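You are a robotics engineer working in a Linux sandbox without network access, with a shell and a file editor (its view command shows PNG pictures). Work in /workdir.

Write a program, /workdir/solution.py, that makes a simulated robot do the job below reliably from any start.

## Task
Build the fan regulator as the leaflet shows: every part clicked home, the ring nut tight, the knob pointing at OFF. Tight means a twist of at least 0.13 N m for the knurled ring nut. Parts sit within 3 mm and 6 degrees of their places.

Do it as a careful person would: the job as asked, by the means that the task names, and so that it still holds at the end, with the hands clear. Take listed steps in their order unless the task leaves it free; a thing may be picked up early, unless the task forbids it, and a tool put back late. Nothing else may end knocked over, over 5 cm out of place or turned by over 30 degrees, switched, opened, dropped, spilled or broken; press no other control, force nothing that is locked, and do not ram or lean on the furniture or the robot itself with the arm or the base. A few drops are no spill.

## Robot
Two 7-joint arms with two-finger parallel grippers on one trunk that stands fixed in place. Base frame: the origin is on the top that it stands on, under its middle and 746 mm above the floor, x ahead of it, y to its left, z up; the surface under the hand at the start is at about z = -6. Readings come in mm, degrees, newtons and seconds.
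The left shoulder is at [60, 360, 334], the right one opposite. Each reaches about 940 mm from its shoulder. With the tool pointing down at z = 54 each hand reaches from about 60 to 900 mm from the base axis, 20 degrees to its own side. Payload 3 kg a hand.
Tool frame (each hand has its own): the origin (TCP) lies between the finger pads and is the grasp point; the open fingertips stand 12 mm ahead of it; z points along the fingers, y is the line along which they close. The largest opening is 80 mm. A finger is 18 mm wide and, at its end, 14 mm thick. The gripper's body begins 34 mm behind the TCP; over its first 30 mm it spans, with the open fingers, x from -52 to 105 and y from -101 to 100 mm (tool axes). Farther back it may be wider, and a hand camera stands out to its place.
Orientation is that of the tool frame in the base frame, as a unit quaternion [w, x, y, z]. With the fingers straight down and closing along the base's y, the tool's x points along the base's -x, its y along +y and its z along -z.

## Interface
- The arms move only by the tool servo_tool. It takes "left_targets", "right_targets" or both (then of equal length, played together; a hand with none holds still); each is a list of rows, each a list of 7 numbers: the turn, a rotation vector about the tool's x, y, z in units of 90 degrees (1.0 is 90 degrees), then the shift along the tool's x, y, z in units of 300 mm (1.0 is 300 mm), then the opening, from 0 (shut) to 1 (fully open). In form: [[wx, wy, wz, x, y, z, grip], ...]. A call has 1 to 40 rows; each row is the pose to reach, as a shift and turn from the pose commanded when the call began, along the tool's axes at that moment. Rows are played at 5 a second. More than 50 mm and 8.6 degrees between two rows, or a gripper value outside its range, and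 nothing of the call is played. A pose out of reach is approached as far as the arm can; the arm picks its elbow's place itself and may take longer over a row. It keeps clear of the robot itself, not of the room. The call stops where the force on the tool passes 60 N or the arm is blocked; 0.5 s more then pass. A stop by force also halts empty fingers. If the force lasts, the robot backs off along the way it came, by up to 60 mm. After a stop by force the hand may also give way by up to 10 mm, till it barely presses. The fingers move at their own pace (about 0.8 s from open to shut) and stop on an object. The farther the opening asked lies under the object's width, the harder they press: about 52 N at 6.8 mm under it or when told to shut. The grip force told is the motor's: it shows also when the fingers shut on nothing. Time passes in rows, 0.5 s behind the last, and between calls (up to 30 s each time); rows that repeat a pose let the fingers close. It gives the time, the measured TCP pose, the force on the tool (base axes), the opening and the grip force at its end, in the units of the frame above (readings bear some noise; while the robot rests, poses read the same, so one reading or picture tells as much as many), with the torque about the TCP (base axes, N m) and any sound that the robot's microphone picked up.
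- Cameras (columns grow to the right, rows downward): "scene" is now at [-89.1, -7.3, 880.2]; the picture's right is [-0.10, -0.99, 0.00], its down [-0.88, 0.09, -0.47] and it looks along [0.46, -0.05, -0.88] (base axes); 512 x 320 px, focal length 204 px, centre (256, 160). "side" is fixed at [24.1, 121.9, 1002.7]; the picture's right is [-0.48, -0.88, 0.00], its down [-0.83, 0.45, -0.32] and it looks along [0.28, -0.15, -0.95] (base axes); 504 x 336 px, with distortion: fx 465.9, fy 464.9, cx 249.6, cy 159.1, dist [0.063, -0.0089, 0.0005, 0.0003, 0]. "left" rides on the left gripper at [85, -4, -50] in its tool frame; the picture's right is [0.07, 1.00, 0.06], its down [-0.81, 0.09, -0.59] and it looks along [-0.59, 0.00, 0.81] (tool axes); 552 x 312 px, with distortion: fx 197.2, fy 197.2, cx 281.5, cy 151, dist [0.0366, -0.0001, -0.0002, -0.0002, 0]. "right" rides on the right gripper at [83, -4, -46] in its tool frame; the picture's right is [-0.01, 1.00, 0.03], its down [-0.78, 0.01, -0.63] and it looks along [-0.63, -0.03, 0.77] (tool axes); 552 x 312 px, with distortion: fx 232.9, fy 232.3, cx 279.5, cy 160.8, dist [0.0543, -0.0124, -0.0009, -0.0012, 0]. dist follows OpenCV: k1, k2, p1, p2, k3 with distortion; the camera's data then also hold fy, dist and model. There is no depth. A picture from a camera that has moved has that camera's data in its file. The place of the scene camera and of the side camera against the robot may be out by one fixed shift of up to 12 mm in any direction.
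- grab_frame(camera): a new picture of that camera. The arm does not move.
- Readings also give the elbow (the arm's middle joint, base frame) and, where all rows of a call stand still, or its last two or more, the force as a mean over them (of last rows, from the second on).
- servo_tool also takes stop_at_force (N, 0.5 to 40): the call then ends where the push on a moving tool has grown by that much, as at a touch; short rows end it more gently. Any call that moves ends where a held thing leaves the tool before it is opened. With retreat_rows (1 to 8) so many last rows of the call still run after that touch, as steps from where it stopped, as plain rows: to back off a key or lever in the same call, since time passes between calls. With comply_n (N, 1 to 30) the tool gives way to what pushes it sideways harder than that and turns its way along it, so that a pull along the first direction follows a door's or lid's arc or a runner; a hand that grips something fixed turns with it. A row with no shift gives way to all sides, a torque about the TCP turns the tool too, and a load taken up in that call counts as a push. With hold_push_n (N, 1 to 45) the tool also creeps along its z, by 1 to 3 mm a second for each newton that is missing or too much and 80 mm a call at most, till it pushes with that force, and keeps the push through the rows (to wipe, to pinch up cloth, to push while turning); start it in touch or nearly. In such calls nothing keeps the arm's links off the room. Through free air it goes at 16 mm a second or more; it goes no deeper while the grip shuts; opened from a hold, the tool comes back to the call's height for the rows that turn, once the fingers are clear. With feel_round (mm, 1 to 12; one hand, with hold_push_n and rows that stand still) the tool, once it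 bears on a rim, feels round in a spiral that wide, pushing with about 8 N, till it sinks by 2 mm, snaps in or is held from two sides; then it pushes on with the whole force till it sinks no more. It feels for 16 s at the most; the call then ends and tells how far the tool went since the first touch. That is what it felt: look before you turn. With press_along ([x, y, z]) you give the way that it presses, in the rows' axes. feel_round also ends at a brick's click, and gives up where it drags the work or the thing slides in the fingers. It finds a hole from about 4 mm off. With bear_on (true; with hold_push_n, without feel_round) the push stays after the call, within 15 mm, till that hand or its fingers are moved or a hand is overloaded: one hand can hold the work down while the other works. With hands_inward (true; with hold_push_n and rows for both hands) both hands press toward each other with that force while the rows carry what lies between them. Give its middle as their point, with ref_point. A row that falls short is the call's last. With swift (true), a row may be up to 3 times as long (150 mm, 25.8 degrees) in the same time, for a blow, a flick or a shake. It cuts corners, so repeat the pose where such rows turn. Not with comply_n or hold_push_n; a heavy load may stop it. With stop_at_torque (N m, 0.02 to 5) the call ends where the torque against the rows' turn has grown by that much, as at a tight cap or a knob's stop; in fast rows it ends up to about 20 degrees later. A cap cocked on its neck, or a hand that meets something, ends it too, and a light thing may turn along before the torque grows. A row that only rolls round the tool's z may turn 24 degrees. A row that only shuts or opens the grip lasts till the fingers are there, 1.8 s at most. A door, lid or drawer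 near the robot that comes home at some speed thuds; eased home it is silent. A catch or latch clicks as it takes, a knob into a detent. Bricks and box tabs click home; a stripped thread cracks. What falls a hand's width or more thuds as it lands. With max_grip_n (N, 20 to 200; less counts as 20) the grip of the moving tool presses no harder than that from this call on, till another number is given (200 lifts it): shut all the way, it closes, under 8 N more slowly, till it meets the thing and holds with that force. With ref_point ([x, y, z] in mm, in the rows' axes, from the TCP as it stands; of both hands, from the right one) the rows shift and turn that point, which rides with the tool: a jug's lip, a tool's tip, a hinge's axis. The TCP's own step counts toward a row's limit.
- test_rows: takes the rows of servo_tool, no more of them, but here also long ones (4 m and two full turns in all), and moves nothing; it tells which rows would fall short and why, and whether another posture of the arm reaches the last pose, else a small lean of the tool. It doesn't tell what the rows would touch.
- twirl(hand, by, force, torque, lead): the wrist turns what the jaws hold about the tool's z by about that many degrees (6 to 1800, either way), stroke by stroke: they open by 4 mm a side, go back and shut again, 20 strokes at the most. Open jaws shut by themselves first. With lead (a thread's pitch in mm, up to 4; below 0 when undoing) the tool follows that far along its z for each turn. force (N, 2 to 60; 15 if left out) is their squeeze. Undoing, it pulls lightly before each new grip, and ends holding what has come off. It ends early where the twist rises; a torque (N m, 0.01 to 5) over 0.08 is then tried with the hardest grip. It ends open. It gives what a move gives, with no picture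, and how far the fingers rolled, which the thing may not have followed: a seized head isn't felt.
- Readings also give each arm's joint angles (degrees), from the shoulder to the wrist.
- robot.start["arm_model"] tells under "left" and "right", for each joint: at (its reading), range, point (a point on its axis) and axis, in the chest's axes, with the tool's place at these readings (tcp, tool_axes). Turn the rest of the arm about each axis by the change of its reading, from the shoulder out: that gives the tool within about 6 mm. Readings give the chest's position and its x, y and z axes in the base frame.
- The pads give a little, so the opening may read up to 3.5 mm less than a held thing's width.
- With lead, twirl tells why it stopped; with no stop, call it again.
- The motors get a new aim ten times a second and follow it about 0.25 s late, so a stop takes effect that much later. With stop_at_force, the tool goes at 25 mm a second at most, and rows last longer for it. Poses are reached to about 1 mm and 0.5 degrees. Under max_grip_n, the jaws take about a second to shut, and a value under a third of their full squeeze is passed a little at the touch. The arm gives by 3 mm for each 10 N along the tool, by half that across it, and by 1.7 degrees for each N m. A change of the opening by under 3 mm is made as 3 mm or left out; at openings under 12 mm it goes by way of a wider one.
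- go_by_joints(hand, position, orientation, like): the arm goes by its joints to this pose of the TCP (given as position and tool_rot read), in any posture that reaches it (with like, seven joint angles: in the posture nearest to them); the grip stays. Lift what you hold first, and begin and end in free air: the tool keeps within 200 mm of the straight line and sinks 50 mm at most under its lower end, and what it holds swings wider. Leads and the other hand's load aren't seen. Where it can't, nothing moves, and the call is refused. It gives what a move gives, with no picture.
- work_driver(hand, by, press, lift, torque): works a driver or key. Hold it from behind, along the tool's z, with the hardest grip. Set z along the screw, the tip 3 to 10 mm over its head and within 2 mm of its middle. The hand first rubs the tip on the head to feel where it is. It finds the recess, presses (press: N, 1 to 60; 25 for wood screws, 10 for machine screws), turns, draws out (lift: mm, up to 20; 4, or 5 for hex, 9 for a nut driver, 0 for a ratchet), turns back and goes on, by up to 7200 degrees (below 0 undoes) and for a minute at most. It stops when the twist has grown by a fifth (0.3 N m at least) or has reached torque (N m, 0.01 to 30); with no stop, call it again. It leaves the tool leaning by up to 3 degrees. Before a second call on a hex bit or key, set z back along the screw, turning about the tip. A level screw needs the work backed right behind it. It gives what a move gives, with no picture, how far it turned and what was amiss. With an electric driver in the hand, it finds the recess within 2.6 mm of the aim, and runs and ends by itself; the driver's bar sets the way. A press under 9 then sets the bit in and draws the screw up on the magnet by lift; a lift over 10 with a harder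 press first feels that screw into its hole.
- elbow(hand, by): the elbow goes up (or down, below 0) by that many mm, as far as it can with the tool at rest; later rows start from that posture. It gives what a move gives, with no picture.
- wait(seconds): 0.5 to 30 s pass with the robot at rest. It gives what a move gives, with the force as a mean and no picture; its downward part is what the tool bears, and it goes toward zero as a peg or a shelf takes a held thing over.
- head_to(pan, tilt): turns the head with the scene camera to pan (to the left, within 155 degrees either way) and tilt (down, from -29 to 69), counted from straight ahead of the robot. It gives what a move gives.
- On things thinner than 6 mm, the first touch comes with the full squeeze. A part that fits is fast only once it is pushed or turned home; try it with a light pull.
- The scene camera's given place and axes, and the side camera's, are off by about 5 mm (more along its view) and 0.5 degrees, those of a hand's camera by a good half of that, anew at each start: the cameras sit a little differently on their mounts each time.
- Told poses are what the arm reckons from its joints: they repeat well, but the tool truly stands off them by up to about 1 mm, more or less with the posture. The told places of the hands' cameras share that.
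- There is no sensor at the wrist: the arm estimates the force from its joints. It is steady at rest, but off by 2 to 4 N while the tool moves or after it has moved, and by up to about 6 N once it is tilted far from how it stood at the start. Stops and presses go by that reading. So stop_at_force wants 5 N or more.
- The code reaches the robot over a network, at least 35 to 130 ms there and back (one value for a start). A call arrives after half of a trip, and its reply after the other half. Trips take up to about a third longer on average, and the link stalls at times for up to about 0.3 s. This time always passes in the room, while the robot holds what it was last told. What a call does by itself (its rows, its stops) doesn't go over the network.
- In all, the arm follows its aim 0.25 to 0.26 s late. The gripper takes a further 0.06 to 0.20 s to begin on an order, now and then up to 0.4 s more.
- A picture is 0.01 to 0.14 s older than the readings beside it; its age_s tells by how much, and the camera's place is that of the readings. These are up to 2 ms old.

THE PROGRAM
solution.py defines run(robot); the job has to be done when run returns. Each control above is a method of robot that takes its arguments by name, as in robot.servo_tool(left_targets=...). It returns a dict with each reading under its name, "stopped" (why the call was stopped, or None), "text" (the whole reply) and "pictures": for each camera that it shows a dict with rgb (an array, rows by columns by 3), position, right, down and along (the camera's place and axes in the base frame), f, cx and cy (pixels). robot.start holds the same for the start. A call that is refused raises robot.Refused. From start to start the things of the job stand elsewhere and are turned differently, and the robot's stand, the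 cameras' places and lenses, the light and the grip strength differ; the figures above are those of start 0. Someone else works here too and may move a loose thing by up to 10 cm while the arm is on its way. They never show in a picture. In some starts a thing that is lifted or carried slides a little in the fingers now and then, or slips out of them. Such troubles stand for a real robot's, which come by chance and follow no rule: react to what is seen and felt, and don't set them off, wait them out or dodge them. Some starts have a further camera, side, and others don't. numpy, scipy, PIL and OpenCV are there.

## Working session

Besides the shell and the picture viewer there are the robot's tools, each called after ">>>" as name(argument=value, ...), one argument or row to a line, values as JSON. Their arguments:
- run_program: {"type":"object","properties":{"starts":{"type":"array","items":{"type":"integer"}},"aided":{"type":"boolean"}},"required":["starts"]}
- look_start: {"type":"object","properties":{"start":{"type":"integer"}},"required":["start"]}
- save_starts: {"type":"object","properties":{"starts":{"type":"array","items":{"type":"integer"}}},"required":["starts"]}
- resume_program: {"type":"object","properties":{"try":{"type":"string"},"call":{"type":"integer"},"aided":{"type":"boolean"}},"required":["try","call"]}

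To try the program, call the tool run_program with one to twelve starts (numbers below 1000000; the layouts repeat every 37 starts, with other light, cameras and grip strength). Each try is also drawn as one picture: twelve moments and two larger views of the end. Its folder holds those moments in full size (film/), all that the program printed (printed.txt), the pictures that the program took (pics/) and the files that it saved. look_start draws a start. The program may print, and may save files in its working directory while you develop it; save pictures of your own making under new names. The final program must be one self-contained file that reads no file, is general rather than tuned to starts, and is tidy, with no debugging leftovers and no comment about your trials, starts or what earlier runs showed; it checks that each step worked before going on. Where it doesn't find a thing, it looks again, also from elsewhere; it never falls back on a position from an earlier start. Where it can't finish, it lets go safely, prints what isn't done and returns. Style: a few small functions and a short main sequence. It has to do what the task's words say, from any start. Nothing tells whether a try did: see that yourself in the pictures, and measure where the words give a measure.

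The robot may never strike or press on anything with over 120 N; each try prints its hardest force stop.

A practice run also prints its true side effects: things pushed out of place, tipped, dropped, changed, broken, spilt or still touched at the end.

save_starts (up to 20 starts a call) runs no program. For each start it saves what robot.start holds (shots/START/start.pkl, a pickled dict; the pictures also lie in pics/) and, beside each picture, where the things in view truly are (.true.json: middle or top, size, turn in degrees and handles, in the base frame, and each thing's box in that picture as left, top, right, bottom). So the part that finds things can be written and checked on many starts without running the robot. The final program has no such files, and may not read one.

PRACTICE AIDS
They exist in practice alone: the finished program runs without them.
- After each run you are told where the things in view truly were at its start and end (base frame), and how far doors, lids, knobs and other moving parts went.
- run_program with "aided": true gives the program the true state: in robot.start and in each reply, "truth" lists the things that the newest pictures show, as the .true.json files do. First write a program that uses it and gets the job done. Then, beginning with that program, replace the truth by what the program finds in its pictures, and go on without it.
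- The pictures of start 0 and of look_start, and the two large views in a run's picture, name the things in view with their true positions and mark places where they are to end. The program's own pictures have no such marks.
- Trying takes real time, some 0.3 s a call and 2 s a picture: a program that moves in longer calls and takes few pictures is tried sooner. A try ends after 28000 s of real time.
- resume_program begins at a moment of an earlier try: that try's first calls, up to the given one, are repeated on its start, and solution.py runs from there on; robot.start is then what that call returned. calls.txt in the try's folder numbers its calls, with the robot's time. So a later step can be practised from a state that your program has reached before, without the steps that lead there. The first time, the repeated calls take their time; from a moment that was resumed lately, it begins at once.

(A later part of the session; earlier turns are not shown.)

```bash
cd /workdir/dev && cat b_fit.py c_kit.py
```

```text
# ---------------------------------------------------------------- shapes

def outline(width, depth, radius=0.0, x=0.0, y=0.0):
    """The corners of a rectangle with rounded corners, anticlockwise."""
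    steps = np.linspace(0, 90, 7 if radius > 5 else 4) if radius else np.zeros(1)
    steps = steps[:-1] if 2 * radius == width else steps
    corners = []
    for quarter, signs in enumerate([(1, 1), (-1, 1), (-1, -1), (1, -1)]):
        arc = np.radians(90 * quarter + steps)
        middle = np.multiply(signs, [width / 2 - radius, depth / 2 - radius]) + [x, y]
        corners.append(middle + radius * np.c_[np.cos(arc), np.sin(arc)])
    return np.vstack(corners)


def circle(diameter, x=0.0, y=0.0):
    return outline(diameter, diameter, diameter / 2, x, y)


def ring(corners, height):
    return np.c_[corners, np.full(len(corners), height)]


def rim_edges(corners, face, sides, spacing):
    """Edge samples round a rim: point, direction, both faces' normals, whether it is sharp."""
    steps = np.roll(corners, -1, 0) - corners
    run = np.r_[0, np.cumsum(norm(steps, axis=1))]
    count = max(int(run[-1] / spacing), 8)
    for along in (np.arange(count) + 0.5) * run[-1] / count:
        i = np.searchsorted(run, along) - 1
        if len(corners) > 4 or min(along - run[i], run[i + 1] - along) > 0.8:
            yield np.r_[corners[i] + unit(steps[i]) * (along - run[i]), unit(steps[i]), face, sides[i], 1]


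def upright_edges(lower, upper, sides, spacing):
    count = int(norm(upper[0] - lower[0]) / spacing)
    for (i, rise), k in itertools.product(enumerate(upper - lower), range(count)):
        yield np.r_[lower[i] + rise * (k + 0.5) / count, unit(rise), sides[i - 1], sides[i], len(lower) == 4]


class Shape:
    """Upright convex solids (outline, bottom, top, optional taper) and lines (outline, height) on top faces."""

    def __init__(self, solids, lines=(), spacing=1.5):
        self.edges, self.hulls, self.corners = [], [], []
        for solid in solids:
            self.add(spacing, *solid)
        for corners, height in lines:
            self.edges += rim_edges(ring(corners, height), Z, [Z] * len(corners), spacing)
        self.edges = np.array(self.edges)
        self.low, self.high = np.vstack(self.corners).min(0), np.vstack(self.corners).max(0)

    def add(self, spacing, corners, bottom, top, taper=1.0):
        lower, upper = ring(corners, bottom), ring(taper * corners, top)
        sides = unit(np.cross(np.roll(lower, -1, 0) - lower, upper - lower))
        self.edges += [*rim_edges(upper, Z, sides, spacing), *rim_edges(lower, -Z, sides, spacing),
                       *upright_edges(lower, upper, sides, spacing)]
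        self.hulls.append((np.vstack([sides, Z, -Z]), np.r_[np.sum(sides * lower, 1), top, -bottom]))
        self.corners.append(np.vstack([lower, upper]))

    def distance(self, points):
        """Roughly how far each point is outside the shape."""
        return np.min([(points @ normals.T - offsets).max(-1) for normals, offsets in self.hulls], 0)

    def hides(self, eye, points, margin):
        """Which points the shape, grown by the margin, hides from the eye."""
        hidden = np.zeros(len(points), bool)
        for normals, offsets in self.hulls:
            rate = (points - eye) @ normals.T + 1e-9
            reach = (offsets + margin - normals @ eye) / rate
            hidden |= np.where(rate < 0, reach, 0).max(1) < np.where(rate > 0, reach, 1).min(1)
        return hidden

    def seen_edges(self, eye):
        """The edge samples that show from the eye, and which of them lie on the silhouette."""
        points, sight = self.edges[:, :3], unit(eye - self.edges[:, :3])
        first, second = (np.sum(sight * self.edges[:, k:k + 3], 1) for k in (6, 9))
        outer = (first > 0) != (second > 0)
        seen = outer | (np.minimum(first, second) > 0.2) & (self.edges[:, 12] > 0)
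        seen[seen] = ~self.hides(eye, points[seen], -0.1)
        return self.edges[seen], outer[seen]


class Thing:
    """A shape at a pose and a scale."""

    def __init__(self, shape, pose, scale=1.0):
        self.shape, self.pose, self.scale = shape, pose, scale

    def at(self, pose):
        return Thing(self.shape, pose, self.scale)

    def like(self, shape):
        return Thing(shape, self.pose, self.scale)

    @property
    def position(self):
        return self.pose[:3, 3]

    def outer(self, points):
        return apply(self.pose, np.multiply(points, self.scale))

    def inner(self, points):
        return apply(inv(self.pose), points) / self.scale

    def frame(self, *offset):
        """The pose at a point of the shape."""
        return placed(self.pose, self.outer(np.hstack(offset)))

    def corners(self):
        return self.outer(np.vstack(self.shape.corners))

    def distance(self, points):
        return self.shape.distance(self.inner(points)) * self.scale

    def hides(self, eye, points, margin=1.0):
        return self.shape.hides(self.inner(eye), self.inner(points), margin)


FINGER = Shape([(outline(18, 14, y=7), -6, 12), (outline(20, 13, y=14), -16, -6),
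                (outline(21, 18, y=18), -36, -16)], spacing=3)


def fingers(tool, width):
    return [Thing(FINGER, tool @ turn(flip * Z) @ shift(width / 2 * Y)) for flip in (0, 180)]


# ---------------------------------------------------------------- fitting shapes to pictures

def sample(image, pixels):
    flat = np.asarray(pixels, np.float32).reshape(-1, pixels.shape[-2], 2)
    values = cv2.remap(image, flat, None, cv2.INTER_LINEAR, borderMode=cv2.BORDER_REPLICATE)
    return values.reshape(pixels.shape[:-1] + image.shape[2:])


def in_sight(view, points, others=()):
    """Which points are in the picture and not behind the fingers or other things."""
    pixels = view.project(points)
    seen = np.all((pixels > 4) & (pixels < np.array(view.rgb.shape[1::-1]) - 5), 1)
    for thing in [*fingers(view.tool, view.width), *others]:
        seen[seen] = ~thing.hides(view.camera[:3, 3], points[seen])
    return seen


def edge_normals(view, thing, edges):
    """Where the edge samples fall in the picture, and the directions across them there."""
    pixels = view.project(thing.outer(edges[:, :3]))
    along = unit(view.project(thing.outer(edges[:, :3] + 0.5 * edges[:, 3:6])) - pixels)
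    return pixels, along[:, ::-1] * [1, -1]


def contrast_of(step):
    """The size of a step in colour, a change of hue counting for more than one of brightness."""
    return norm(step - 0.5 * step.mean(-1, keepdims=True), axis=-1)


def slid(view, pixels, normals, reach):
    """The edge samples shifted and enlarged together, within reach, to lie best on the picture's edges."""
    spread = pixels - pixels.mean(0)
    ways = np.stack([0 * pixels + [1, 0], 0 * pixels + [0, 1], spread / max(abs(spread).max(), 8 * reach)], -1)
    amounts = np.array(list(itertools.product(np.linspace(-reach, reach, 11), repeat=3)))
    some = slice(None, None, len(pixels) // 200 + 1)
    places, across = pixels[some] + np.moveaxis(ways[some] @ amounts.T, -1, 0), normals[some] * max(reach / 7, 1)
    step = sample(view.rgb, places + across) - sample(view.rgb, places - across)
    return pixels + ways @ amounts[np.argmax(np.sqrt(contrast_of(step)).sum(1))]


def match_edges(view, thing, reach, others):
    """For each edge sample in sight: its point, the picture's edge within reach of it, its normal and contrast."""
    edges, _ = thing.shape.seen_edges(thing.inner(view.camera[:3, 3]))
    edges = edges[in_sight(view, thing.outer(edges[:, :3]), others)]
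    pixels, normals = edge_normals(view, thing, edges)
    if not len(edges):
        return edges[:, :3], pixels, normals, np.zeros(0)
    if reach > 4:
        pixels, reach = slid(view, pixels, normals, reach), 2.5
    offsets = np.arange(-reach - 1.25, reach + 1.26, 0.25)
    lines = pixels[:, None] + offsets[:, None] * normals[:, None]
    beside = (normals[:, ::-1] * [1, -1])[:, None]
    profile = sum(sample(view.rgb, lines + k * beside) for k in (-1, 0, 1)) / 3
    contrast, offsets = cv2.GaussianBlur(contrast_of(profile[:, 6:] - profile[:, :-6]), (5, 1), 1.2), offsets[3:-3]
    before, middle, after = contrast[:, :-2], contrast[:, 1:-1], contrast[:, 2:]
    peaks = np.where((middle >= before) & (middle > after), middle, 0)
    best = np.arange(len(edges)), np.argmax(peaks * np.exp(-(offsets[1:-1] / reach) ** 2), 1)
    fine = (after[best] - before[best]) / np.maximum(2 * middle[best] - before[best] - after[best], 1e-3)
    offset = offsets[1:-1][best[1]] + 0.125 * np.clip(fine, -1, 1)
    return edges[:, :3], pixels + offset[:, None] * normals, normals, peaks[best]


def nudged(pose, change):
    """The pose shifted and turned about its own origin, both along the outer axes."""
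    return placed(turn(change[3:6]) @ pose, pose[:3, 3] + change[:3])


def fit(thing, views, slack, reaches=(4, 3, 2, 1.5, 1.5), others=()):
    """Moves a thing onto its edges in the views; gives it and the share of its edges that were found.

    The slack tells how far each of these may be off: position (3), turn (3), and optionally
    scale (1) and the camera's position (3) and turn (3) on the hand, which is then corrected.
    """
    slack = np.r_[slack, np.zeros(13 - len(slack))]
    arm, mount, state = views[0].arm, views[0].arm.mount, np.zeros(13)

    def changed(state):
        change = state * slack
        arm.mount = nudged(mount, change[7:])
        return Thing(thing.shape, nudged(thing.pose, change), thing.scale + change[6])

    def misses(state):
        moved = changed(state)
        return np.concatenate([np.sum((view.project(moved.outer(points)) - found) * normals, 1)
                               for view, (points, found, normals, _) in zip(views, matches)])

    for reach in reaches:
        moved = changed(state)
        matches = [match_edges(view, moved, reach, others) for view in views]
        trust = np.clip(np.concatenate([match[3] for match in matches]) / 12, 0, 1) ** 2
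        miss = misses(state)
        slopes = np.stack([(misses(state + 0.01 * axis) - miss) / 0.01 if free else 0 * miss
                           for axis, free in zip(np.eye(13), slack)], 1)
        step = np.zeros(13)
        for _ in range(6):
            weighted = slopes.T * trust / (1 + ((miss + slopes @ step) / (0.3 * reach)) ** 2)
            step = -np.linalg.solve(weighted @ slopes + np.eye(13), weighted @ miss + state)
        state = state + step
    found = np.sqrt(trust) * np.exp(-(misses(state) / 0.8) ** 2)
    fit.debug = misses(state), trust, matches  # DEBUG
    return changed(state), found.sum() / max(len(found), 20)



# ---------------------------------------------------------------- the kit
# Sizes are nominal; the kit's true scale is measured. The nest's frame has its origin on the
# mat under the base's middle, x along the base to the robot's right and y toward the leaflet.

class Part:
    """A part of the kit.

    The seat is its place in the nest's frame, and free is how much of its foot the fingers
    must leave free there. Its outline looks the same after each of the turns; its marks
    (middle, half breadth, half length) then tell which way round it is.
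    """

    def __init__(self, name, colours, shape, seat, free, turns=(), marks=(), lead=12):
        self.name, self.colours, self.shape, self.free, self.lead = name, colours, shape, free, lead
        self.seat, self.marks = np.array(seat, float), np.array(marks)
        self.round = len(shape.corners[0]) == 48
        self.size = np.ptp(shape.corners[0], axis=0)
        self.small = self.size.max() < 40
        self.middle = self.size[2] / 2 * Z
        self.turns = np.array([shift(self.middle) @ pose @ shift(-self.middle) for pose in turns])


def spins(count):
    return [turn(360 * k / count * Z) for k in range(count)]


def block(name, colour, size, x, marks=None):
    """A block for a pocket of the board. Unless it has other marks, labels lie near its top."""
    width, depth, height = size
    labels = [((side * width / 2, 0, height - 5), 3.2 * Z, -6 * side * Y) for side in (1, -1)]
    return Part(name, [colour], Shape([(outline(width, depth), 0, height)], spacing=1.2),
                (x, 0, 14), 7.5, FLIPS, marks or labels)


FLIPS = [np.eye(4), turn(180 * X)]

# A colour: hue and how far off it may be, least and most saturation, least and most lightness.
ANY = (-9, 9)
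GREEN, BLUE = (170, 40, 0.2, 9, *ANY), (245, 30, 0.33, 9, *ANY)
YELLOW, BRASS = (80, 17, 0.5, 9, -0.6, 9), (77, 15, 0.45, 9, *ANY)
RED, BROWN, MAROON = (25, 29, 0.4, 9, *ANY), (42, 25, 0.22, 1.2, -9, 0.4), (15, 30, 0.12, 0.9, -9, 0.4)
WHITE, BLACK = (0, 180, 0, 0.42, -0.1, 9), (0, 180, 0, 0.28, -9, 0.2)

POCKETS = [(-45, 10, 22), (-27, 12, 27), (0, 26, 30), (24, 8, 18), (36.5, 9, 32), (50, 10, 20)]
BOARD = Part("circuit board", [GREEN], Shape(
    [(outline(116, 48, 2), 0, 6)],
    [(outline(w + 0.3, d + 0.3, x=x), 6) for x, w, d in POCKETS] + [(circle(4, x, 19), 6) for x in (-50, 50)],
    spacing=2), (0, 0, 12), 0.6, spins(2), [((x, 19, 6), 3 * Y, -4 * X) for x in (-50, 50)])
SWITCH = Part("rotary switch", [BROWN, BRASS], Shape(
    [(outline(26, 30), 0, 18), (circle(9), 18, 37), (circle(6), 37, 51)]), (0, 0, 14), 7.5)
LARGE = block("large capacitor", YELLOW, (11.6, 26.6, 19), -27)
MEDIUM = block("medium capacitor", BLUE, (9.6, 21.6, 17), -45)
SMALL = block("small capacitor", RED, (7.6, 17.6, 15), 24)
RESISTOR = block("ceramic resistor", WHITE, (9, 32, 16), 36.5)
TERMINAL = block("terminal block", GREEN, (10, 20, 15), 50, [(15.3 * Z, 3.2 * X, 7 * Y)])
COVER = Part("cover", [WHITE], Shape(
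    [(outline(128, 58, 4), 0, 30), (circle(3.5, -20, -20), 30, 33)], [(circle(10.5), 30)],
    spacing=2), (0, 0, 8.3), 16, spins(2), [((-20, -20, 31), 5 * X, 4 * Y)], lead=33)
DIAL = Part("dial plate", [MAROON], Shape(
    [(outline(54, 54, 5), 0, 4)], [(circle(10), 4), (circle(4, -20, -20), 4)]),
    (0, 0, 38.6), 0.5, spins(4), [((0, 20.5, 4), 4 * Y, -7 * X), ((-20, -20, 4), 3 * X, 3 * Y)], lead=32)
NUT = Part("ring nut", [BRASS], Shape([(circle(23.6), 0, 7)], [(circle(10), 6.8)], spacing=1.2), 
           (0, 0, 43), 1.2, lead=28)
KNOB = Part("knob", [BLACK], Shape([(circle(30), 0, 18, 0.94)], [(outline(2.4, 11.6, y=7.1), 18.2)]),
            (0, 0, 52.7), 2, [flip @ spin for flip in FLIPS for spin in spins(48)], [((0, 7.2, 18.2), 3.6 * X, 4 * Y)], lead=17)
PARTS = [BOARD, SWITCH, SMALL, MEDIUM, LARGE, TERMINAL, RESISTOR, COVER, DIAL, NUT, KNOB]

SIDES = list(itertools.product((1, -1), (1, -1)))
NEST = Shape([(outline(128, 58, 4), 0, 8), (outline(120.5, 51.5, 2), 8, 12)]
             + [(circle(3.5, x, 19), 12, 19.3) for x in (-50, 50)]
             + [(outline(32, 9.6, y=35.1 * v), 0, 6.2) for v in (1, -1)]
             + [(outline(9.6, 14.6, x=70.2 * u), 0, 6.2) for u in (1, -1)]
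             + [(outline(9.6, 24.5, x=70.2 * u, y=27.65 * v), 0, 6.2) for u, v in SIDES]
             + [(outline(24.6, 9.6, x=62.7 * u, y=35.1 * v), 0, 6.2) for u, v in SIDES], spacing=2.5)
MAT = Shape([(outline(700, 250, y=-10), -12, 0)], spacing=8)
RESTS = Shape([(outline(8, 56, x=x, y=40), 0, 12) for x in (-245, -185)]
              + [(outline(30, 30, x=285, y=52), 0, 12)], spacing=500)
TABLE = Shape([(outline(4000, 4000), -500, -12)], spacing=500)
HEADROOM = Shape([(outline(4000, 4000), -500, 45)], spacing=500)
LEAFLET = Shape([(outline(420, 297, y=148.5), -3, 0)], spacing=8)
LEAFLET_ROOM = Shape([(outline(430, 320, y=148.5), -160, 3)], spacing=500)
LEAFLET_LEAN = 60.0

# The robot's plates and trunk, and the room that it keeps round its arms' feet, in the base frame.
STAND = Shape([(outline(259, 190, x=29.5, y=355 * v), -20, 0) for v in (1, -1)]
              + [(circle(120), -20, 20), (circle(80), 0, 900)]
              + [(circle(178, 60, 360 * v), 0, 450) for v in (1, -1)]
              + [(circle(198, 60, 360 * v), 40, 85) for v in (1, -1)], spacing=500)
```

```bash
cd /workdir/dev && cat d_move.py e_see.py
```

```text
# ---------------------------------------------------------------- moving about

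def box_points(low, high, spacing):
    """Points over the surface of a box."""
    axes = [np.linspace(a, b, int(np.ceil((b - a) / spacing)) + 1) for a, b in zip(low, high)]
    points = np.stack(np.meshgrid(*axes), -1).reshape(-1, 3)
    return points[np.any((points == low) | (points == high), 1)]


FINGER_POINTS = np.vstack([box_points(c.min(0), c.max(0), 3.6) for c in FINGER.corners])
BODY_POINTS = np.vstack([box_points([-24, -103, -60], [24, 103, -32], 12),
                         box_points([-34, -103, -100], [34, 103, -70], 30),
                         box_points([-52.5, -20, -80], [-24, 20, -45], 12),
                         *[np.c_[circle(124)[::2], np.full(12, z)] for z in range(-105, -300, -45)]])
CAMERA_POINTS = box_points([-24, -16, -28], [24, 16, 1], 10)


def hand_points(arm, tool, opening):
    return np.vstack([finger.outer(FINGER_POINTS) for finger in fingers(tool, opening)]
                     + [apply(tool, BODY_POINTS), apply(tool @ arm.mount, CAMERA_POINTS)])


def is_clear(points, obstacles, margin):
    for thing in obstacles:
        local = thing.inner(points)
        near = (local > thing.shape.low - margin) & (local < thing.shape.high + margin)
        near = near[:, 0] & near[:, 1] & near[:, 2]
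        if near.any() and thing.shape.distance(local[near]).min() < margin:
            return False
    return True


def raised(pose, height):
    return shift(max(height - pose[2, 3], 0) * Z) @ pose


def routes(arm, goal, obstacles):
    """Clear ways to the goal: up, across and down, the shortest first."""
    hub = hand_pose([370, 200 * arm.sign, 0], -35 * arm.sign)
    for lift, stops in [(0, []), (40, []), (90, []), (90, [hub]), (200, []), (200, [hub]), (330, [hub])]:
        height = min(arm.position[2], goal[2, 3], 150) + lift
        corners = [raised(pose, height) for pose in [arm.pose, *stops, goal]]
        across = [pose for a, b in zip(corners, corners[1:]) for pose in arm.sweep(a, b)]
        if all(is_clear(swept_points(arm, pose), obstacles, 9) for pose in across[:-1]):
            yield through(arm.pose, [corners[0], *across, goal])


def swept_points(arm, tool):
    points = hand_points(arm, tool, max(arm.width, arm.opening))
    return np.vstack([points, apply(tool, arm.load.outer(arm.load.shape.edges[::3, :3]))]) if arm.load else points


def travel(arm, goal, obstacles, onward=()):
    """Takes the hand to the goal if it can get there and on through the onward poses."""
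    for path in itertools.islice(routes(arm, goal, obstacles), 3):
        if arm.can_follow(path + through(goal, list(onward))):
            for first in range(0, len(path), 24):
                arm.raise_elbow()
                if arm.play(path[first:first + 24]):
                    raise Failed("the arm was stopped on its way")
            if arm.is_at(goal, 15, 8) and not arm.is_at(goal, 1.5, 1):
                arm.wait()
                arm.settle(goal)
            if not arm.is_at(goal, 5, 3): log("   travel missed", arm.side, goal[:3, 3], arm.position, arm.joints, arm.reply["stopped"])  # DEBUG
            return arm.is_at(goal, 5, 3)
    return False


PARKED = [0, -32, 0, 100, 0, 112, 0]


def unwind(arm):
    """Brings the arm back to its ordinary posture, high above everything."""
    arm.move(raised(arm.pose, 380))
    log("   UNWIND", arm.side, arm.position, arm.joints)  # DEBUG
    try:
        arm.note(arm.robot.go_by_joints(hand=arm.side, position=arm.forward(PARKED)[0][:3, 3].tolist(),
                                        orientation=[0, 0, 1, 0], like=PARKED))
    except arm.robot.Refused as refusal:
        raise Failed(f"the {arm.side} arm is stuck") from refusal


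def park(arm, obstacles):
    home = arm.forward(PARKED)[0]
    if not arm.is_at(home, 10, 3) and not travel(arm, home, obstacles) or abs(arm.joints[2]) > 50:
        unwind(arm)


Viewpoint = collections.namedtuple("Viewpoint", "cost arm pose sight wrist")


def viewpoints(arm, target, ceiling):
    """Poses above the ceiling from which the hand's camera sees the target."""
    inward = unit(np.cross(target - arm.shoulder, Z))
    points = hand_points(arm, np.eye(4), 80)
    for yaw, lean, tilt in itertools.product(range(0, 360, 30), (0, -20, -40, 20), (0, 25)):
        pose = shift(target) @ turn(lean * inward) @ hand_pose([0, 0, 0], yaw, tilt) @ shift(-arm.mount[:3, 3])
        sight = (pose @ turn(-(34 + tilt / 3) * Y))[:3, 2]
        distance = max((apply(pose, points)[:, 2].min() - ceiling) / sight[2], 135)
        pose = shift(-distance * sight) @ pose
        strain = arm.strain(pose) if distance < 240 and sight[2] < -0.55 else np.inf
        if strain < 1.5:
            yield Viewpoint(strain + (abs(lean) + tilt + distance) / 100, arm, pose, sight, arm.posture(pose)[6])


def look_around(bench, arms, target, count=3):
    """Pictures of the target from different sides."""
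    obstacles, views, taken = bench.obstacles(), [], []
    tall = [thing for thing in obstacles if thing.distance(target) > 8]
    options = [option for arm in arms for option in viewpoints(arm, target, bench.ceiling(target))
               if not any(thing.hides(target - 150 * option.sight, np.array([target]), 5)[0] for thing in tall)
               and is_clear(hand_points(arm, option.pose, 80), obstacles, 10)]

    def cost(option):
        likeness = sum(max(1 - angle_between(option.sight, sight) / 50, 0) for sight in taken)
        return option.cost + 2.5 * likeness + abs(option.wrist - option.arm.joints[6]) / 600 + 2 * (option.arm is not bench.active)

    for _ in range(min(len(options), 25)):
        options.sort(key=cost)
        option = options.pop(0)
        option.arm.opening = 80
        if bench.go(option.arm, option.pose):
            views.append(option.arm.look())
            taken.append(option.sight)
        if len(views) == count:
            break
    return views


# ---------------------------------------------------------------- finding things by colour

def tones(view):
    """Per pixel: red against green, yellow against blue, and lightness, all as logarithms."""
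    logs = np.log(cv2.GaussianBlur(view.rgb, (0, 0), 0.8) + 10)
    return logs @ np.array([[1, -1, 0], [0.5, 0.5, -1], [1 / 3] * 3], np.float32).T


def has_colour(tone, colour):
    hue, spread, palest, deepest, darkest, lightest = colour
    depth = np.hypot(tone[..., 0], tone[..., 1])
    return ((abs(wrap(bearing(tone.T).T - hue)) <= spread) & (depth >= palest) & (depth < deepest)
            & (tone[..., 2] > darkest) & (tone[..., 2] < lightest))


def strangeness(tone, usual):
    """How many standard deviations each pixel is from most of the usual ones."""
    middle, spread = np.median(usual, 0), np.diag([0.03, 0.05, 0.3]) ** 2
    for _ in range(3):
        off = usual - middle
        off = off[np.sum(off @ inv(spread) * off, 1) < 9]
        spread = off.T @ off / (len(off) + 1) + np.diag([0.012, 0.018, 0.15]) ** 2
    return norm((tone - middle) @ np.linalg.cholesky(inv(spread)).astype(np.float32), axis=-1)


class Sight:
    """A view, with how much each pixel stands out from the mat or the table behind it."""

    def __init__(self, view, nest, clutter):
        self.view, self.tone, self.maps = view, tones(view), {}
        size, eye = view.rgb.shape[1::-1], view.camera[:3, 3]
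        pixels = np.stack(np.meshgrid(*[np.arange(1, n, 3) for n in size]), -1)
        top, ground = (view.on_plane(pixels, nest.outer(depth * Z)[2]) for depth in (-0.2, -12))

        def region(flags):
            return cv2.resize(flags.reshape(pixels.shape[:2]).astype(np.uint8), size)

        mat, slab = nest.like(MAT).distance(top) < 0, nest.like(MAT).hides(eye, ground, 0)
        busy = np.any([thing.hides(eye, ground, 3) for thing in clutter], 0)
        hand = np.any([finger.hides(eye, ground) for finger in fingers(view.tool, view.width)], 0)
        self.seen, self.standout = 1 - region(hand), 1 - 0.3 * region(busy).astype(np.float32)
        level = np.median(self.tone[::4, ::4, 2])
        for surface in (mat, slab & ~mat, ~slab):
            area = region(surface & ~busy & ~hand)
            usual = self.tone[area > 0]
            if len(usual) > 300:
                near = cv2.dilate(area, np.ones((7, 7))) > 0
                odd = strangeness(self.tone[near], usual[::len(usual) // 3000 + 1])
                self.standout[near] = np.clip((odd - 2.5) / 2, 0, self.standout[near])
        self.standout = cv2.dilate(cv2.erode(self.standout, np.ones((5, 5))), np.ones((3, 3)))
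        self.tone[..., 2] -= level

    def evidence(self, colour, points):
        """From 1 where the picture shows a thing of this colour at a point to -1 where not; 0 out of sight."""
        if colour not in self.maps:
            votes = (2 * has_colour(self.tone, colour) * self.standout - 1) * self.seen
            self.maps[colour] = np.pad(votes[1:-1, 1:-1], 1).astype(np.float32)
        return sample(self.maps[colour], self.view.project(points))


CELL = 3.0
GROUND = np.stack(np.meshgrid(np.arange(30, 620, CELL), np.arange(-600, 680, CELL), [0]), -1)[:, :, 0]


def find_mat(views):
    """The mat, as the bluest rectangle of its size in the views, and how well its edges fit."""
    total, count = 0, 0.1
    for view in views:
        seen = in_sight(view, GROUND.reshape(-1, 3)).reshape(GROUND.shape[:2])
        total, count = total + seen * sample(0.3 - tones(view)[..., :2].sum(-1), view.project(GROUND)), count + seen
    options = []
    for yaw in range(-120, -59, 2):
        corners = apply(turn(yaw * Z), 0.96 * MAT.corners[0][:4])[:, :2] / CELL + 125
        rectangle = cv2.fillConvexPoly(np.zeros((251, 251)), np.round(corners).astype(np.int32), 1)
        score = cv2.filter2D(cv2.blur(total / count, (11, 11)), -1, rectangle, borderType=cv2.BORDER_CONSTANT)
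        options.append((score.max(), shift(GROUND.reshape(-1, 3)[score.argmax()]) @ turn(yaw * Z)))
    return fit(Thing(MAT, best(options), 0.96), views, [20, 20, 20, 0, 0, 3, 0.05], (16, 8, 4, 4, 3))


def find_leaflet(views, nest):
    """The leaflet, as the white sheet that leans behind the mat, and how well its edges fit."""
    sights, foot = [Sight(view, nest, [nest]) for view in views], np.mgrid[-210:211:4, 8:40:4, :1].T.reshape(-1, 3)
    guesses = [Thing(LEAFLET, nest.frame(x, 162, -7) @ turn(LEAFLET_LEAN * X)) for x in range(-160, 161, 4)]
    guess = best((sum(sight.evidence(WHITE, guess.outer(foot)).sum() for sight in sights), guess) for guess in guesses)
    return fit(guess, views, [10, 10, 0, 0, 0, 4], (12, 6, 3, 2))


def likely_places(part, sights, nest):
    """Scores and places of the patches that have the part's colour and size."""
    places = GROUND + (nest.position[2] + part.size.min() - 4) * Z
    votes = np.array([sight.evidence(part.colours[0], places) for sight in sights])
    shown = np.maximum(votes, 0).sum(0) / (np.sum(votes != 0, 0) + 0.3)
    radius = np.sqrt(np.prod(np.sort(part.size)[1:]) / np.pi) / CELL
    score = cv2.GaussianBlur(shown, (0, 0), 0.6 * radius) - cv2.GaussianBlur(shown, (0, 0), 1.5 * radius)
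    peaks = (score == cv2.dilate(score, np.ones((9, 9)))) & (score > 0.12)
    return zip(score[peaks], places[peaks])


CUBE = np.vstack([np.roll([[side, a, b] for a in np.linspace(-5, 5, 6) / 6 for b in np.linspace(-5, 5, 6) / 6], k, 1)
                  for side in (1, -1) for k in range(3)])


def patches(part):
    """For each coloured solid of the part: its colour, points over its surface, and their areas as vectors."""
    for colour, corners, (normals, offsets) in zip(part.colours, part.shape.corners, part.shape.hulls):
        middle, half = corners.mean(0), np.ptp(corners, axis=0) / 2
        planes = normals / (offsets - normals @ middle)[:, None]
        depths = CUBE * half @ planes.T
        reach = 1 / depths.max(1, keepdims=True)
        yield colour, middle + CUBE * half * reach, planes[depths.argmax(1)] * reach ** 3 * half.prod() / 9


def covered(part, sights, bench, turns, places):
    """Rests the part at these turns and places; tells the areas of its colour that it then covers, less all others."""
    def outer(points):
        return places[:, None] + (points - part.middle) * bench.nest.scale @ turns.transpose(0, 2, 1)

    rim = outer(np.vstack([*part.shape.corners, part.shape.edges[::len(part.shape.edges) // (50 if part.small else 150), :3]]))
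    places[:, 2] += (bench.floor(rim) - rim[..., 2]).max(1)
    total = 0
    for (colour, points, areas), sight in itertools.product(patches(part), sights):
        facing = np.maximum((unit(sight.view.camera[:3, 3] - places)[:, None] @ turns)[:, 0] @ areas.T, 0)
        total += np.sum(facing * sight.evidence(colour, outer(points)), 1)
    return total


def likely_poses(part, sights, bench, place, flat, random):
    """Different poses near the place that match the part's colour best, lying flat or leaning anyhow."""
    tips = [0, 90 * X, 90 * Y][:(2 if part.round else 3) if part.small else 1]
    turns = np.array([(turn(yaw * Z) @ turn(tip + (not flat) * random.normal(0, 25 if part.small else 5, 3)))[:3, :3]
                      for tip in tips for yaw in range(0, 360, 40)])
    seeds, places = np.arange(len(turns)), np.tile(place, (len(turns), 1))
    for stride in 0.75 ** np.arange(10):
        steps = stride * random.normal(size=(len(seeds), 9, 6)) * (np.arange(9) > 0)[:, None]
        spins = Rotation.from_rotvec(steps[..., 3:].reshape(-1, 3) * [not flat, not flat, 1] * 0.3).as_matrix()
        turns = spins @ np.repeat(turns, 9, 0)
        places = (places[:, None] + steps[..., :3] * (3 + part.size.max() / 8)).reshape(-1, 3)
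        scores = covered(part, sights, bench, turns, places)
        winners = 9 * seeds + scores.reshape(-1, 9).argmax(1)
        turns, places, scores = turns[winners], places[winners], scores[winners]
    things = []
    for seed in np.argsort(-scores):
        pose = shift(places[seed])
        pose[:3, :3] = turns[seed]
        thing = Thing(part.shape, pose @ shift(-part.middle * bench.nest.scale), bench.nest.scale)
        if scores[seed] > 0.75 * scores.max() and all(other.distance(thing.corners()).max() > 2 for other in things):
            thing.score = scores[seed]  # DEBUG
            things.append(thing)
    return things[:4]


MARK = np.array(list(itertools.product([1], np.linspace(-1, 1, 9), np.linspace(-1, 1, 15))))


def the_right_way_round(part, thing, views, others):
    """The part turned so that its marks lie where the pictures show them, or else where none can see them."""
    if not len(part.marks):
        return thing
    poses, score = thing.pose @ np.diag([thing.scale] * 3 + [1]) @ part.turns, 0
    for mark, view in itertools.product(part.marks, views):
        points = (MARK @ mark) @ poses[:, :3, :3].transpose(0, 2, 1) + poses[:, None, :3, 3]
        middles, normals = points.mean(1), unit(poses[:, :3, :3] @ np.cross(*mark[1:]))
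        facing = np.sum(unit(view.camera[:3, 3] - middles) * normals, 1) * in_sight(view, middles, others)
        colours = sample(view.rgb, view.project(points)) + 10
        plain = np.median(colours, 1, keepdims=True)
        contrast = np.average(norm(colours - plain, axis=2) / norm(plain, axis=2), 1, np.exp(-4 * MARK[:, 1] ** 2))
        score += np.clip(facing - 0.2, 0, 0.4) * (contrast - 0.1)
    the_right_way_round.debug = score  # DEBUG
    pose = poses[score.argmax()]
    pose[:3, :3] /= thing.scale
    return thing.at(pose)


def levelled(part, thing):
    """The part lying flat on its nearest face, and how far it had to tip for that."""
    axes = thing.pose[:3, 2 if part.round else 0:3].T
    tip, middle = swing(best((axis[2], axis) for axis in [*axes, *-axes]), Z), thing.outer(part.middle)
    return thing.at(shift(middle) @ turn(tip) @ shift(-middle) @ thing.pose), norm(tip)


def refined(part, thing, views, others):
    """The part fitted to its edges from a near guess, and how well it fits; lying flat counts for a little."""
    for reaches in ((4, 3, 2), (2, 2)):
        thing, quality = fit(the_right_way_round(part, thing, views, others), views, [3, 3, 1, 8, 8, 10], reaches, others)
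    flat, tip = levelled(part, thing)
    flat, flat_quality = fit(flat, views, [2, 2, 1, 0, 0, 5], (3, 2, 1.5), others) if tip < 12 else (None, -1)
    return (flat, flat_quality) if flat_quality > quality - 0.06 else (thing, quality - 0.06)


def measure(part, sights, bench, place, rounds=4):
    """The part as it lies near the place, and how well it fits there."""
    sights = [sight for sight in sights if in_sight(sight.view, np.array([place]))[0]]
    views, random, options = [sight.view for sight in sights], np.random.default_rng(0), [(None, 0)]
    for count in range(rounds * bool(sights)):
        options += [refined(part, guess, views, bench.screens(part))
                    for guess in likely_poses(part, sights, bench, place, count == 0, random)]
        if max(quality for _, quality in options) > 0.75 - 0.1 * count:
            break
    measure.debug = options  # DEBUG
    return max(options, key=lambda option: option[1])


def agreement(part, thing, sights, others=()):
    """From 1 where the pictures show the part's colour all over it to -1 where they show none of it."""
    _, points, _ = next(patches(part))
    points = thing.outer(0.8 * points + 0.2 * part.middle)
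    votes = np.array([sight.evidence(part.colours[0], points) * in_sight(sight.view, points, others) for sight in sights])
    return votes.sum() / max(np.count_nonzero(votes), len(points) / 2)


def plausibility(part, place, bench):
    """One for a place on or beside the mat; less far from it, over another thing, or where a close look failed."""
    beyond = bench.nest.like(MAT).distance(place) - 75
    over = any(thing.hides(place + 99 * Z, np.array([place - 99 * Z]))[0] for thing in bench.screens(part)[1:])
    doubts = sum(doubted is part and norm(place - there) < 20 for doubted, there in bench.doubts)
    return np.exp(-max(beyond, 0) / 50) * 0.3 ** over * 0.5 ** doubts


def search(part, sights, bench):
    """The likeliest of the things that look like the part in the pictures, or None."""
    places = [(score * plausibility(part, place, bench), place) for score, place in likely_places(part, sights, bench.nest)]
    options = [(0.02, None)]
    for _, place in sorted(places, key=lambda pair: -pair[0])[:4]:
        thing, quality = measure(part, sights, bench, place, rounds=2)
        if thing:
            options.append((quality * agreement(part, thing, sights, bench.screens(part))
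                            * plausibility(part, thing.outer(part.middle), bench), thing))
    search.debug = options  # DEBUG
    return best(options)
```

```bash
cd /workdir/dev && cat f_plan.py g_bench.py
```

```text
# ---------------------------------------------------------------- planning grasps

TILT_RANGE = (-25, 50)
PAD = np.array(list(itertools.product(np.arange(-8.5, 9), [0], np.arange(-5.5, 12))))
PAD_SHIFTS = np.array(sorted(itertools.product(np.arange(-16, 16.1, 0.4), [0], np.arange(-30, 4, 0.4)), key=norm))

# Held is the part's pose in the shut hand, tilt that of the hand as it sets the part down.
Grasp = collections.namedtuple("Grasp", "cost pose opening held width tilt final")
Move = collections.namedtuple("Move", "arm grasp target")


def closing_lines(part, thing):
    """The roughly level lines along which the jaws can close on the part."""
    x, y, z = thing.pose[:3, :3].T
    lines = [x, y, z]
    if part.round:
        level = unit(np.cross(z, Z)) if abs(z[2]) < 0.97 else x
        lines = [apply(turn(angle * z), level) for angle in range(0, 180, 15)] + [z]
    return [sign * line for line in lines for sign in (1, -1) if abs(line[2]) < 0.6]


def turnings(part, thing, hand):
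    """The faces that this hand can bring uppermost, each with the tilt at which it then sets the part down."""
    closing, axis = hand[:3, 1], thing.pose[:3, 2]
    first = axis if abs(closing @ axis) < 0.5 else unit(Z - closing[2] * closing) if part.round else thing.pose[:3, 0]
    for quarter in range(4):
        face = apply(turn(90 * quarter * closing), first)
        wanted = bearing([-face @ hand[:3, 2], face @ hand[:3, 0]])
        if abs(wanted - np.clip(wanted, *TILT_RANGE)) < 16 and (face @ axis > axis[2] + 0.1 or face[2] > 0.7):
            yield face, np.clip(wanted, *TILT_RANGE)


def grasp_on(part, thing, hand, aim, margins):
    """The hand's pose with the pads as near the aim as the fingertips' margins allow, and the area that they hold."""
    corners = thing.outer(part.shape.corners[0])
    places, allowed = aim + (PAD_SHIFTS - 3 * Z) @ hand[:3, :3].T, True
    for up, margin in margins:
        allowed &= places @ up - abs(up @ hand[:3, :3]) @ [9, 0, 12] >= (corners @ up).min() + margin
    pose = placed(hand, places[allowed.argmax()])
    pad = apply(pose, PAD + (np.ptp(corners @ hand[:3, 1]) / 2 - 0.7) * Y)
    return pose, np.sum(thing.distance(pad) < 0) * allowed.any()


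def square_grasps(part, thing, offsets=(0,)):
    """Ways to hold the part squarely; those that stand it up cost less, and those that can seat it least."""
    corners, (_, lengthwise, axis) = thing.outer(part.shape.corners[0]), thing.pose[:3, :3].T
    for closing, tilt in itertools.product(closing_lines(part, thing), (0, 15, -15, 32, *TILT_RANGE)):
        level = hand_pose([0, 0, 0], bearing(closing) - 90)
        hand = turn(swing(level[:3, 1], closing)) @ level @ turn(tilt * Y)
        length, width, height = np.ptp(corners @ np.c_[level[:3, 0], closing, Z], axis=0)
        ready = (axis[2] > 0.99 and abs(tilt) < (40 if part in (BOARD, DIAL) else 6)
                 and (abs(closing @ lengthwise) > 0.99 or part.round or part is DIAL))
        for (face, end_tilt), final, rise, offset in itertools.product(
                turnings(part, thing, hand), {False, ready}, {0, 3, 6, max(height - 7, 0)}, offsets):
            margins = [(Z, min(0.8, part.free) + rise), (-(hand @ turn(-end_tilt * Y))[:3, 2], part.free if final else 0.8)]
            pose, area = grasp_on(part, thing, hand, thing.outer(part.middle) + offset * length * level[:3, 0], margins)
            if area >= 22 and width < 72:
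                cost = abs(tilt) / 60 + 20 / area + rise / 10 + 3 * abs(offset) + abs(closing[2]) - 4 * (face @ axis + final)
                yield Grasp(cost, pose, min(width + 16, 80), inv(pose) @ thing.pose, width, end_tilt, final)


def easy_grasps(part, thing):
    for grasp in square_grasps(part, thing):
        yield from (grasp, grasp._replace(cost=grasp.cost + 0.3, opening=grasp.width + 8))


def awkward_grasps(part, thing):
    """Ways to get the part out of a corner: the jaws come off its middle or askew, and square it as they shut."""
    corners, middle = thing.outer(part.shape.corners[0]), thing.outer(part.middle)
    yaws = [0] if part.round and abs(thing.pose[2, 2]) > 0.97 else (0, 15, -15, 30, -30, 45)
    rolls = (0, 10, -10, 18, -18) if np.ptp(corners[:, 2]) > 20 else [0]
    for grasp in square_grasps(part, thing, (0, 0.13, -0.13, 0.26, -0.26)):
        carried_level = abs(angle_between(grasp.pose[:3, 2], -Z) - abs(grasp.tilt)) < 8 and not grasp.final
        for yaw, roll in itertools.product(yaws, rolls) if carried_level else [(0, 0)]:
            pose = shift(middle) @ turn(yaw * Z) @ turn(roll * grasp.pose[:3, 0]) @ shift(-middle) @ grasp.pose
            span = np.ptp(corners @ pose[:3, 1])
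            for aside, room in [(0, 14), (0, 7)] + [(side * aside, 7) for aside in (12, 25) for side in (1, -1)]:
                if span + room + 2 * abs(aside) <= 81:
                    yield grasp._replace(cost=grasp.cost + abs(yaw) / 60 + abs(roll) / 20 + abs(aside) / 25 + 4 / room,
                                         pose=pose @ shift(aside * Y), opening=min(span + room + 2 * abs(aside), 80))


def effort(arm, pose, opening, obstacles):
    """The arm's strain in lowering the hand to the pose; infinite where the hand doesn't fit there."""
    points = hand_points(arm, pose, opening)
    points[(points - pose[:3, 3]) @ pose[:3, 2] > 0, 2] += 2.3  # The fingertips may come near the ground.
    if not is_clear(points, obstacles, 2.5):
        return np.inf
    return max(arm.strain(pose), arm.strain(shift(60 * Z) @ pose))


def stages(bench, part, arm):
    """Free places on the mat, the roomiest and handiest first."""
    radius = norm(part.shape.high - part.shape.low) / 2
    spots = bench.nest.outer(np.mgrid[-280:281:20, radius - 120:100 - radius:15, :1].T.reshape(-1, 3))
    room = np.min([thing.distance(spots + 5 * Z) for thing in bench.standing()], 0) - radius
    score = np.minimum(room, 50) - norm(spots[:, :2] - [330, 60 * arm.sign], axis=1) / 10
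    for _ in range(6):
        spot = spots[score.argmax()]
        score[norm(spots - spot, axis=1) < 50] = -np.inf
        yield spot


def set_downs(bench, part, grasp, arm):
    """Efforts and poses in which this grasp can set the part down so that the hand can take it further."""
    others = bench.obstacles(without=part)
    for spot, yaw in itertools.product(stages(bench, part, arm), range(0, 360, 30)):
        there = bench.loose[part].at(hand_pose(spot, yaw, grasp.tilt) @ grasp.held)
        there = there.at(shift(spot - [*there.outer(part.middle)[:2], there.corners()[:, 2].min()]) @ there.pose)
        strain, (x, _, z) = effort(arm, there.pose @ inv(grasp.held), grasp.width + 20, others), there.pose[:3, :3].T
        if strain < 0.6 and is_clear(there.outer(part.shape.edges[:, :3]), bench.standing(part), 6) and any(
                all(effort(arm, hand_pose(spot + off, bearing(way), tilt), part.size[1] + 16, others) < 0.6
                    for off in ring(outline(16, 16), 16))
                for way, tilt in ([(x, 0), (-x, 0)] if abs(z[2]) > 0.7 else zip((-z, z), TILT_RANGE))):
            yield strain, there.pose


def seats(bench, part, grasp, arm):
    """Efforts and poses in which this grasp can seat the part. The nut goes on with the wrist straight."""
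    seat = bench.seated(part).pose
    if part is NUT:
        seat = seat @ turn((bearing(seat[:3, 3] - arm.shoulder) - bearing(-(seat @ inv(grasp.held))[:3, 0])) * Z)
    for spin in spins(2 if part.small and not part.round else 1):
        others = bench.obstacles(without=part)[:-len(bench.built())]
        yield effort(arm, seat @ spin @ inv(grasp.held), grasp.width + 8, others), seat @ spin


def reluctance(bench, arm, pose):
    """What it costs to change arms, and to come in a way that didn't work out before."""
    tried = [move.grasp.pose for move in bench.mishaps if move.arm is arm and are_near(move.grasp.pose, pose, 25, 181)]
    return 0.5 * (arm is not bench.active) + sum(
        are_near(old, pose, 15, 12) + 0.7 * (angle_between(old[:3, 2], pose[:3, 2]) < 8) for old in tried)


def best_move(bench, part, grasps):
    """The best of the grasps' ways to bring the part a step nearer to its seat, or None."""
    choice, least, served, obstacles = None, np.inf, set(), bench.obstacles()
    for grasp, arm in itertools.product(sorted(grasps(part, bench.loose[part]), key=lambda g: g.cost), bench.arms):
        kind = arm, grasp.pose[:3, :3].tobytes(), grasp.tilt, grasp.final
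        if kind in served or grasp.cost > least:
            continue
        cost = grasp.cost + effort(arm, grasp.pose, grasp.opening, obstacles)
        cost += reluctance(bench, arm, grasp.pose) if cost < least else 0
        if cost < least:
            served.add(kind)
            for strain, target in itertools.islice((seats if grasp.final else set_downs)(bench, part, grasp, arm), 2):
                if cost + strain < least:
                    choice, least = Move(arm, grasp, target), cost + strain
    return choice


# ---------------------------------------------------------------- the bench

class Bench:
    """What is known of the things on the table. One arm works at a time, by its own measure of the nest."""

    def __init__(self, robot):
        self.sounds = []  # What was heard since work on the present part began.
        self.arms = [Arm(robot, side, self.sounds) for side in ("right", "left")]
        self.active, self.leaflet, self.stand = self.arms[0], None, Thing(STAND, np.eye(4))
        self.nests, self.loose, self.fitted = {}, {}, []
        self.survey_offsets = itertools.cycle(np.array([(0, 0, 0), (25, 60, 25), (10, -60, 50)]))
        self.mishaps = []  # Moves that didn't work out.
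        self.doubts = []  # Parts and places where a close look didn't find them.

    @property
    def nest(self):
        return self.nests[self.active]

    @property
    def clicked(self):
        return self.sounds.count("snap") > self.sounds.count("pop")

    def seated(self, part):
        return Thing(part.shape, self.nest.frame(part.seat), self.nest.scale)

    def built(self):
        return [self.nest] + [self.seated(part) for part in self.fitted]

    def lying(self, without=None):
        return [thing for part, thing in self.loose.items() if part is not without]

    def screens(self, part=None):
        """The things that may hide a part."""
        return [self.nest.like(MAT), *self.built(), *self.lying(part)]

    def standing(self, without=None):
        """Everything that stands on the table or the mat."""
        return [self.nest.like(RESTS), self.stand, self.leaflet.like(LEAFLET_ROOM), *self.lying(without), *self.built()]

    def obstacles(self, without=None):
        return [self.nest.like(TABLE), self.nest.like(MAT), *self.standing(without)]

    def floor(self, points):
        """The height of the table, the mat or what is built on it, under each point."""
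        heights = height_map(self.nest, tuple(self.fitted))
        cells = np.clip(np.round(self.nest.inner(points)[..., :2] + 600).astype(int), 0, 1199)
        return self.nest.position[2] + self.nest.scale * heights[cells[..., 1], cells[..., 0]]

    def ceiling(self, point):
        """The height above which the hand and its load pass over everything near the point."""
        near = self.built() if norm(self.nest.inner(point)[:2]) < 65 else []
        return max(thing.corners()[:, 2].max() for thing in [self.nest.like(HEADROOM), *near]) + 11

    def above(self, arm, pose):
        return shift((self.ceiling(pose[:3, 3]) - swept_points(arm, pose)[:, 2].min()) * Z) @ pose

    def airspace(self):
        return [self.nest.like(HEADROOM), *self.obstacles()] if self.leaflet else []

    def use(self, arm):
        if arm is not self.active:
            park(self.active, self.airspace())
        self.active = arm

    def go(self, arm, pose, onward=()):
        self.use(arm)
        return travel(arm, pose, self.airspace(), onward)

    def sights(self, views):
        return [Sight(view, self.nests[view.arm], [self.leaflet, self.stand, *self.built()]) for view in views]


@functools.lru_cache(maxsize=1)
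def height_map(nest, fitted):
    """Heights over the nest's frame, a cell to the millimetre."""
    solids = [MAT.corners[0] * [0.997, 0.992, 1], *RESTS.corners, *NEST.corners, *map(nest.inner, STAND.corners[:2])]
    solids += [part.shape.corners[0] + part.seat for part in fitted]
    heights = np.full((1200, 1200), -12.0)
    for corners in sorted(solids, key=lambda corners: corners[-1, 2]):
        cv2.fillConvexPoly(heights, np.round(corners[:len(corners) // 2, :2] + 600).astype(np.int32), corners[-1, 2])
    return heights


def survey(bench):
    """Pictures of the whole table from both hands; each survey takes them from other places."""
    views, offset = [], next(bench.survey_offsets)
    for arm in sorted(bench.arms, key=lambda arm: arm is not bench.active):
        arm.opening = 80
        for x, y, tilt in [(225, 370, 31), (390, 370, 20), (390, 120, 20), (225, 120, 31)]:
            if bench.go(arm, hand_pose(offset + [x, 40 + y * arm.sign, 290], 0, tilt) @ shift(-arm.mount[:3, 3])):
                views.append(arm.look())
    return views


def calibrate(bench, arm, views):
    """Measures the nest, the kit's scale and how the arm's camera truly sits on its hand."""
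    bench.use(arm)
    nest, views = bench.nest, [view for view in views if view.arm is arm]
    for side in (1, -1):
        for yaw in (60, -90):
            heading = bearing(nest.position - arm.shoulder) + side * arm.sign * yaw
            if bench.go(arm, hand_pose(nest.position, heading, 35) @ shift(-88 * Z)):
                views.append(arm.look())
        views += look_around(bench, [arm], nest.outer(12 * Z), 4)
        arm.mount = arm.told_mount
        found, quality = fit(nest, views, [5, 5, 5, 0, 0, 2, 0.03, 5, 3, 5, 0.4, 0.4, 0.4], (16, 8, 5, 3, 2, 1.5, 1.5))
        log("calibrated", arm.side, len(views), "q%.2f" % quality, found.position, round(found.scale, 3), arm.mount[:3, 3] - arm.told_mount[:3, 3], TRUTH and brief(TRUTH.get("regulator base")))  # DEBUG
        if quality > 0.42:
            bench.nests[arm] = found
            return
    raise Failed("the regulator's base was not found")


def find_bench(bench):
    """Finds the mat, the leaflet and the nest; gives the pictures of the table."""
    for _ in range(3):
        views = survey(bench)
        mat, mat_quality = find_mat(views)
        leaflet, leaflet_quality = find_leaflet(views, mat.like(NEST))
        log("mat q%.2f" % mat_quality, mat.position, "leaflet q%.2f" % leaflet_quality, leaflet.outer([0, 193, 0]), TRUTH and brief(TRUTH.get("fan regulator leaflet")))  # DEBUG
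        if min(mat_quality, leaflet_quality) > 0.2:
            bench.nests, bench.leaflet = dict.fromkeys(bench.arms, mat.like(NEST)), leaflet
            for arm in sorted(bench.arms, key=lambda arm: arm is not bench.active):
                calibrate(bench, arm, views)
            bench.leaflet, _ = find_leaflet(views, bench.nest)
            return views
    raise Failed("the kit's mat and leaflet were not found")


def take_stock(bench, views):
    """Notes roughly where each loose part lies, the large ones first so that they aren't taken for small ones."""
    sights, bench.loose = bench.sights(views), {}
    for part in sorted(set(PARTS) - set(bench.fitted), key=lambda part: -part.size.prod()):
        thing = search(part, sights, bench)
        if thing:
            bench.loose[part] = thing
        log(" stock", part.name, [round(float(o[0]), 2) for o in search.debug[1:]], versus(part, thing))  # DEBUG
```

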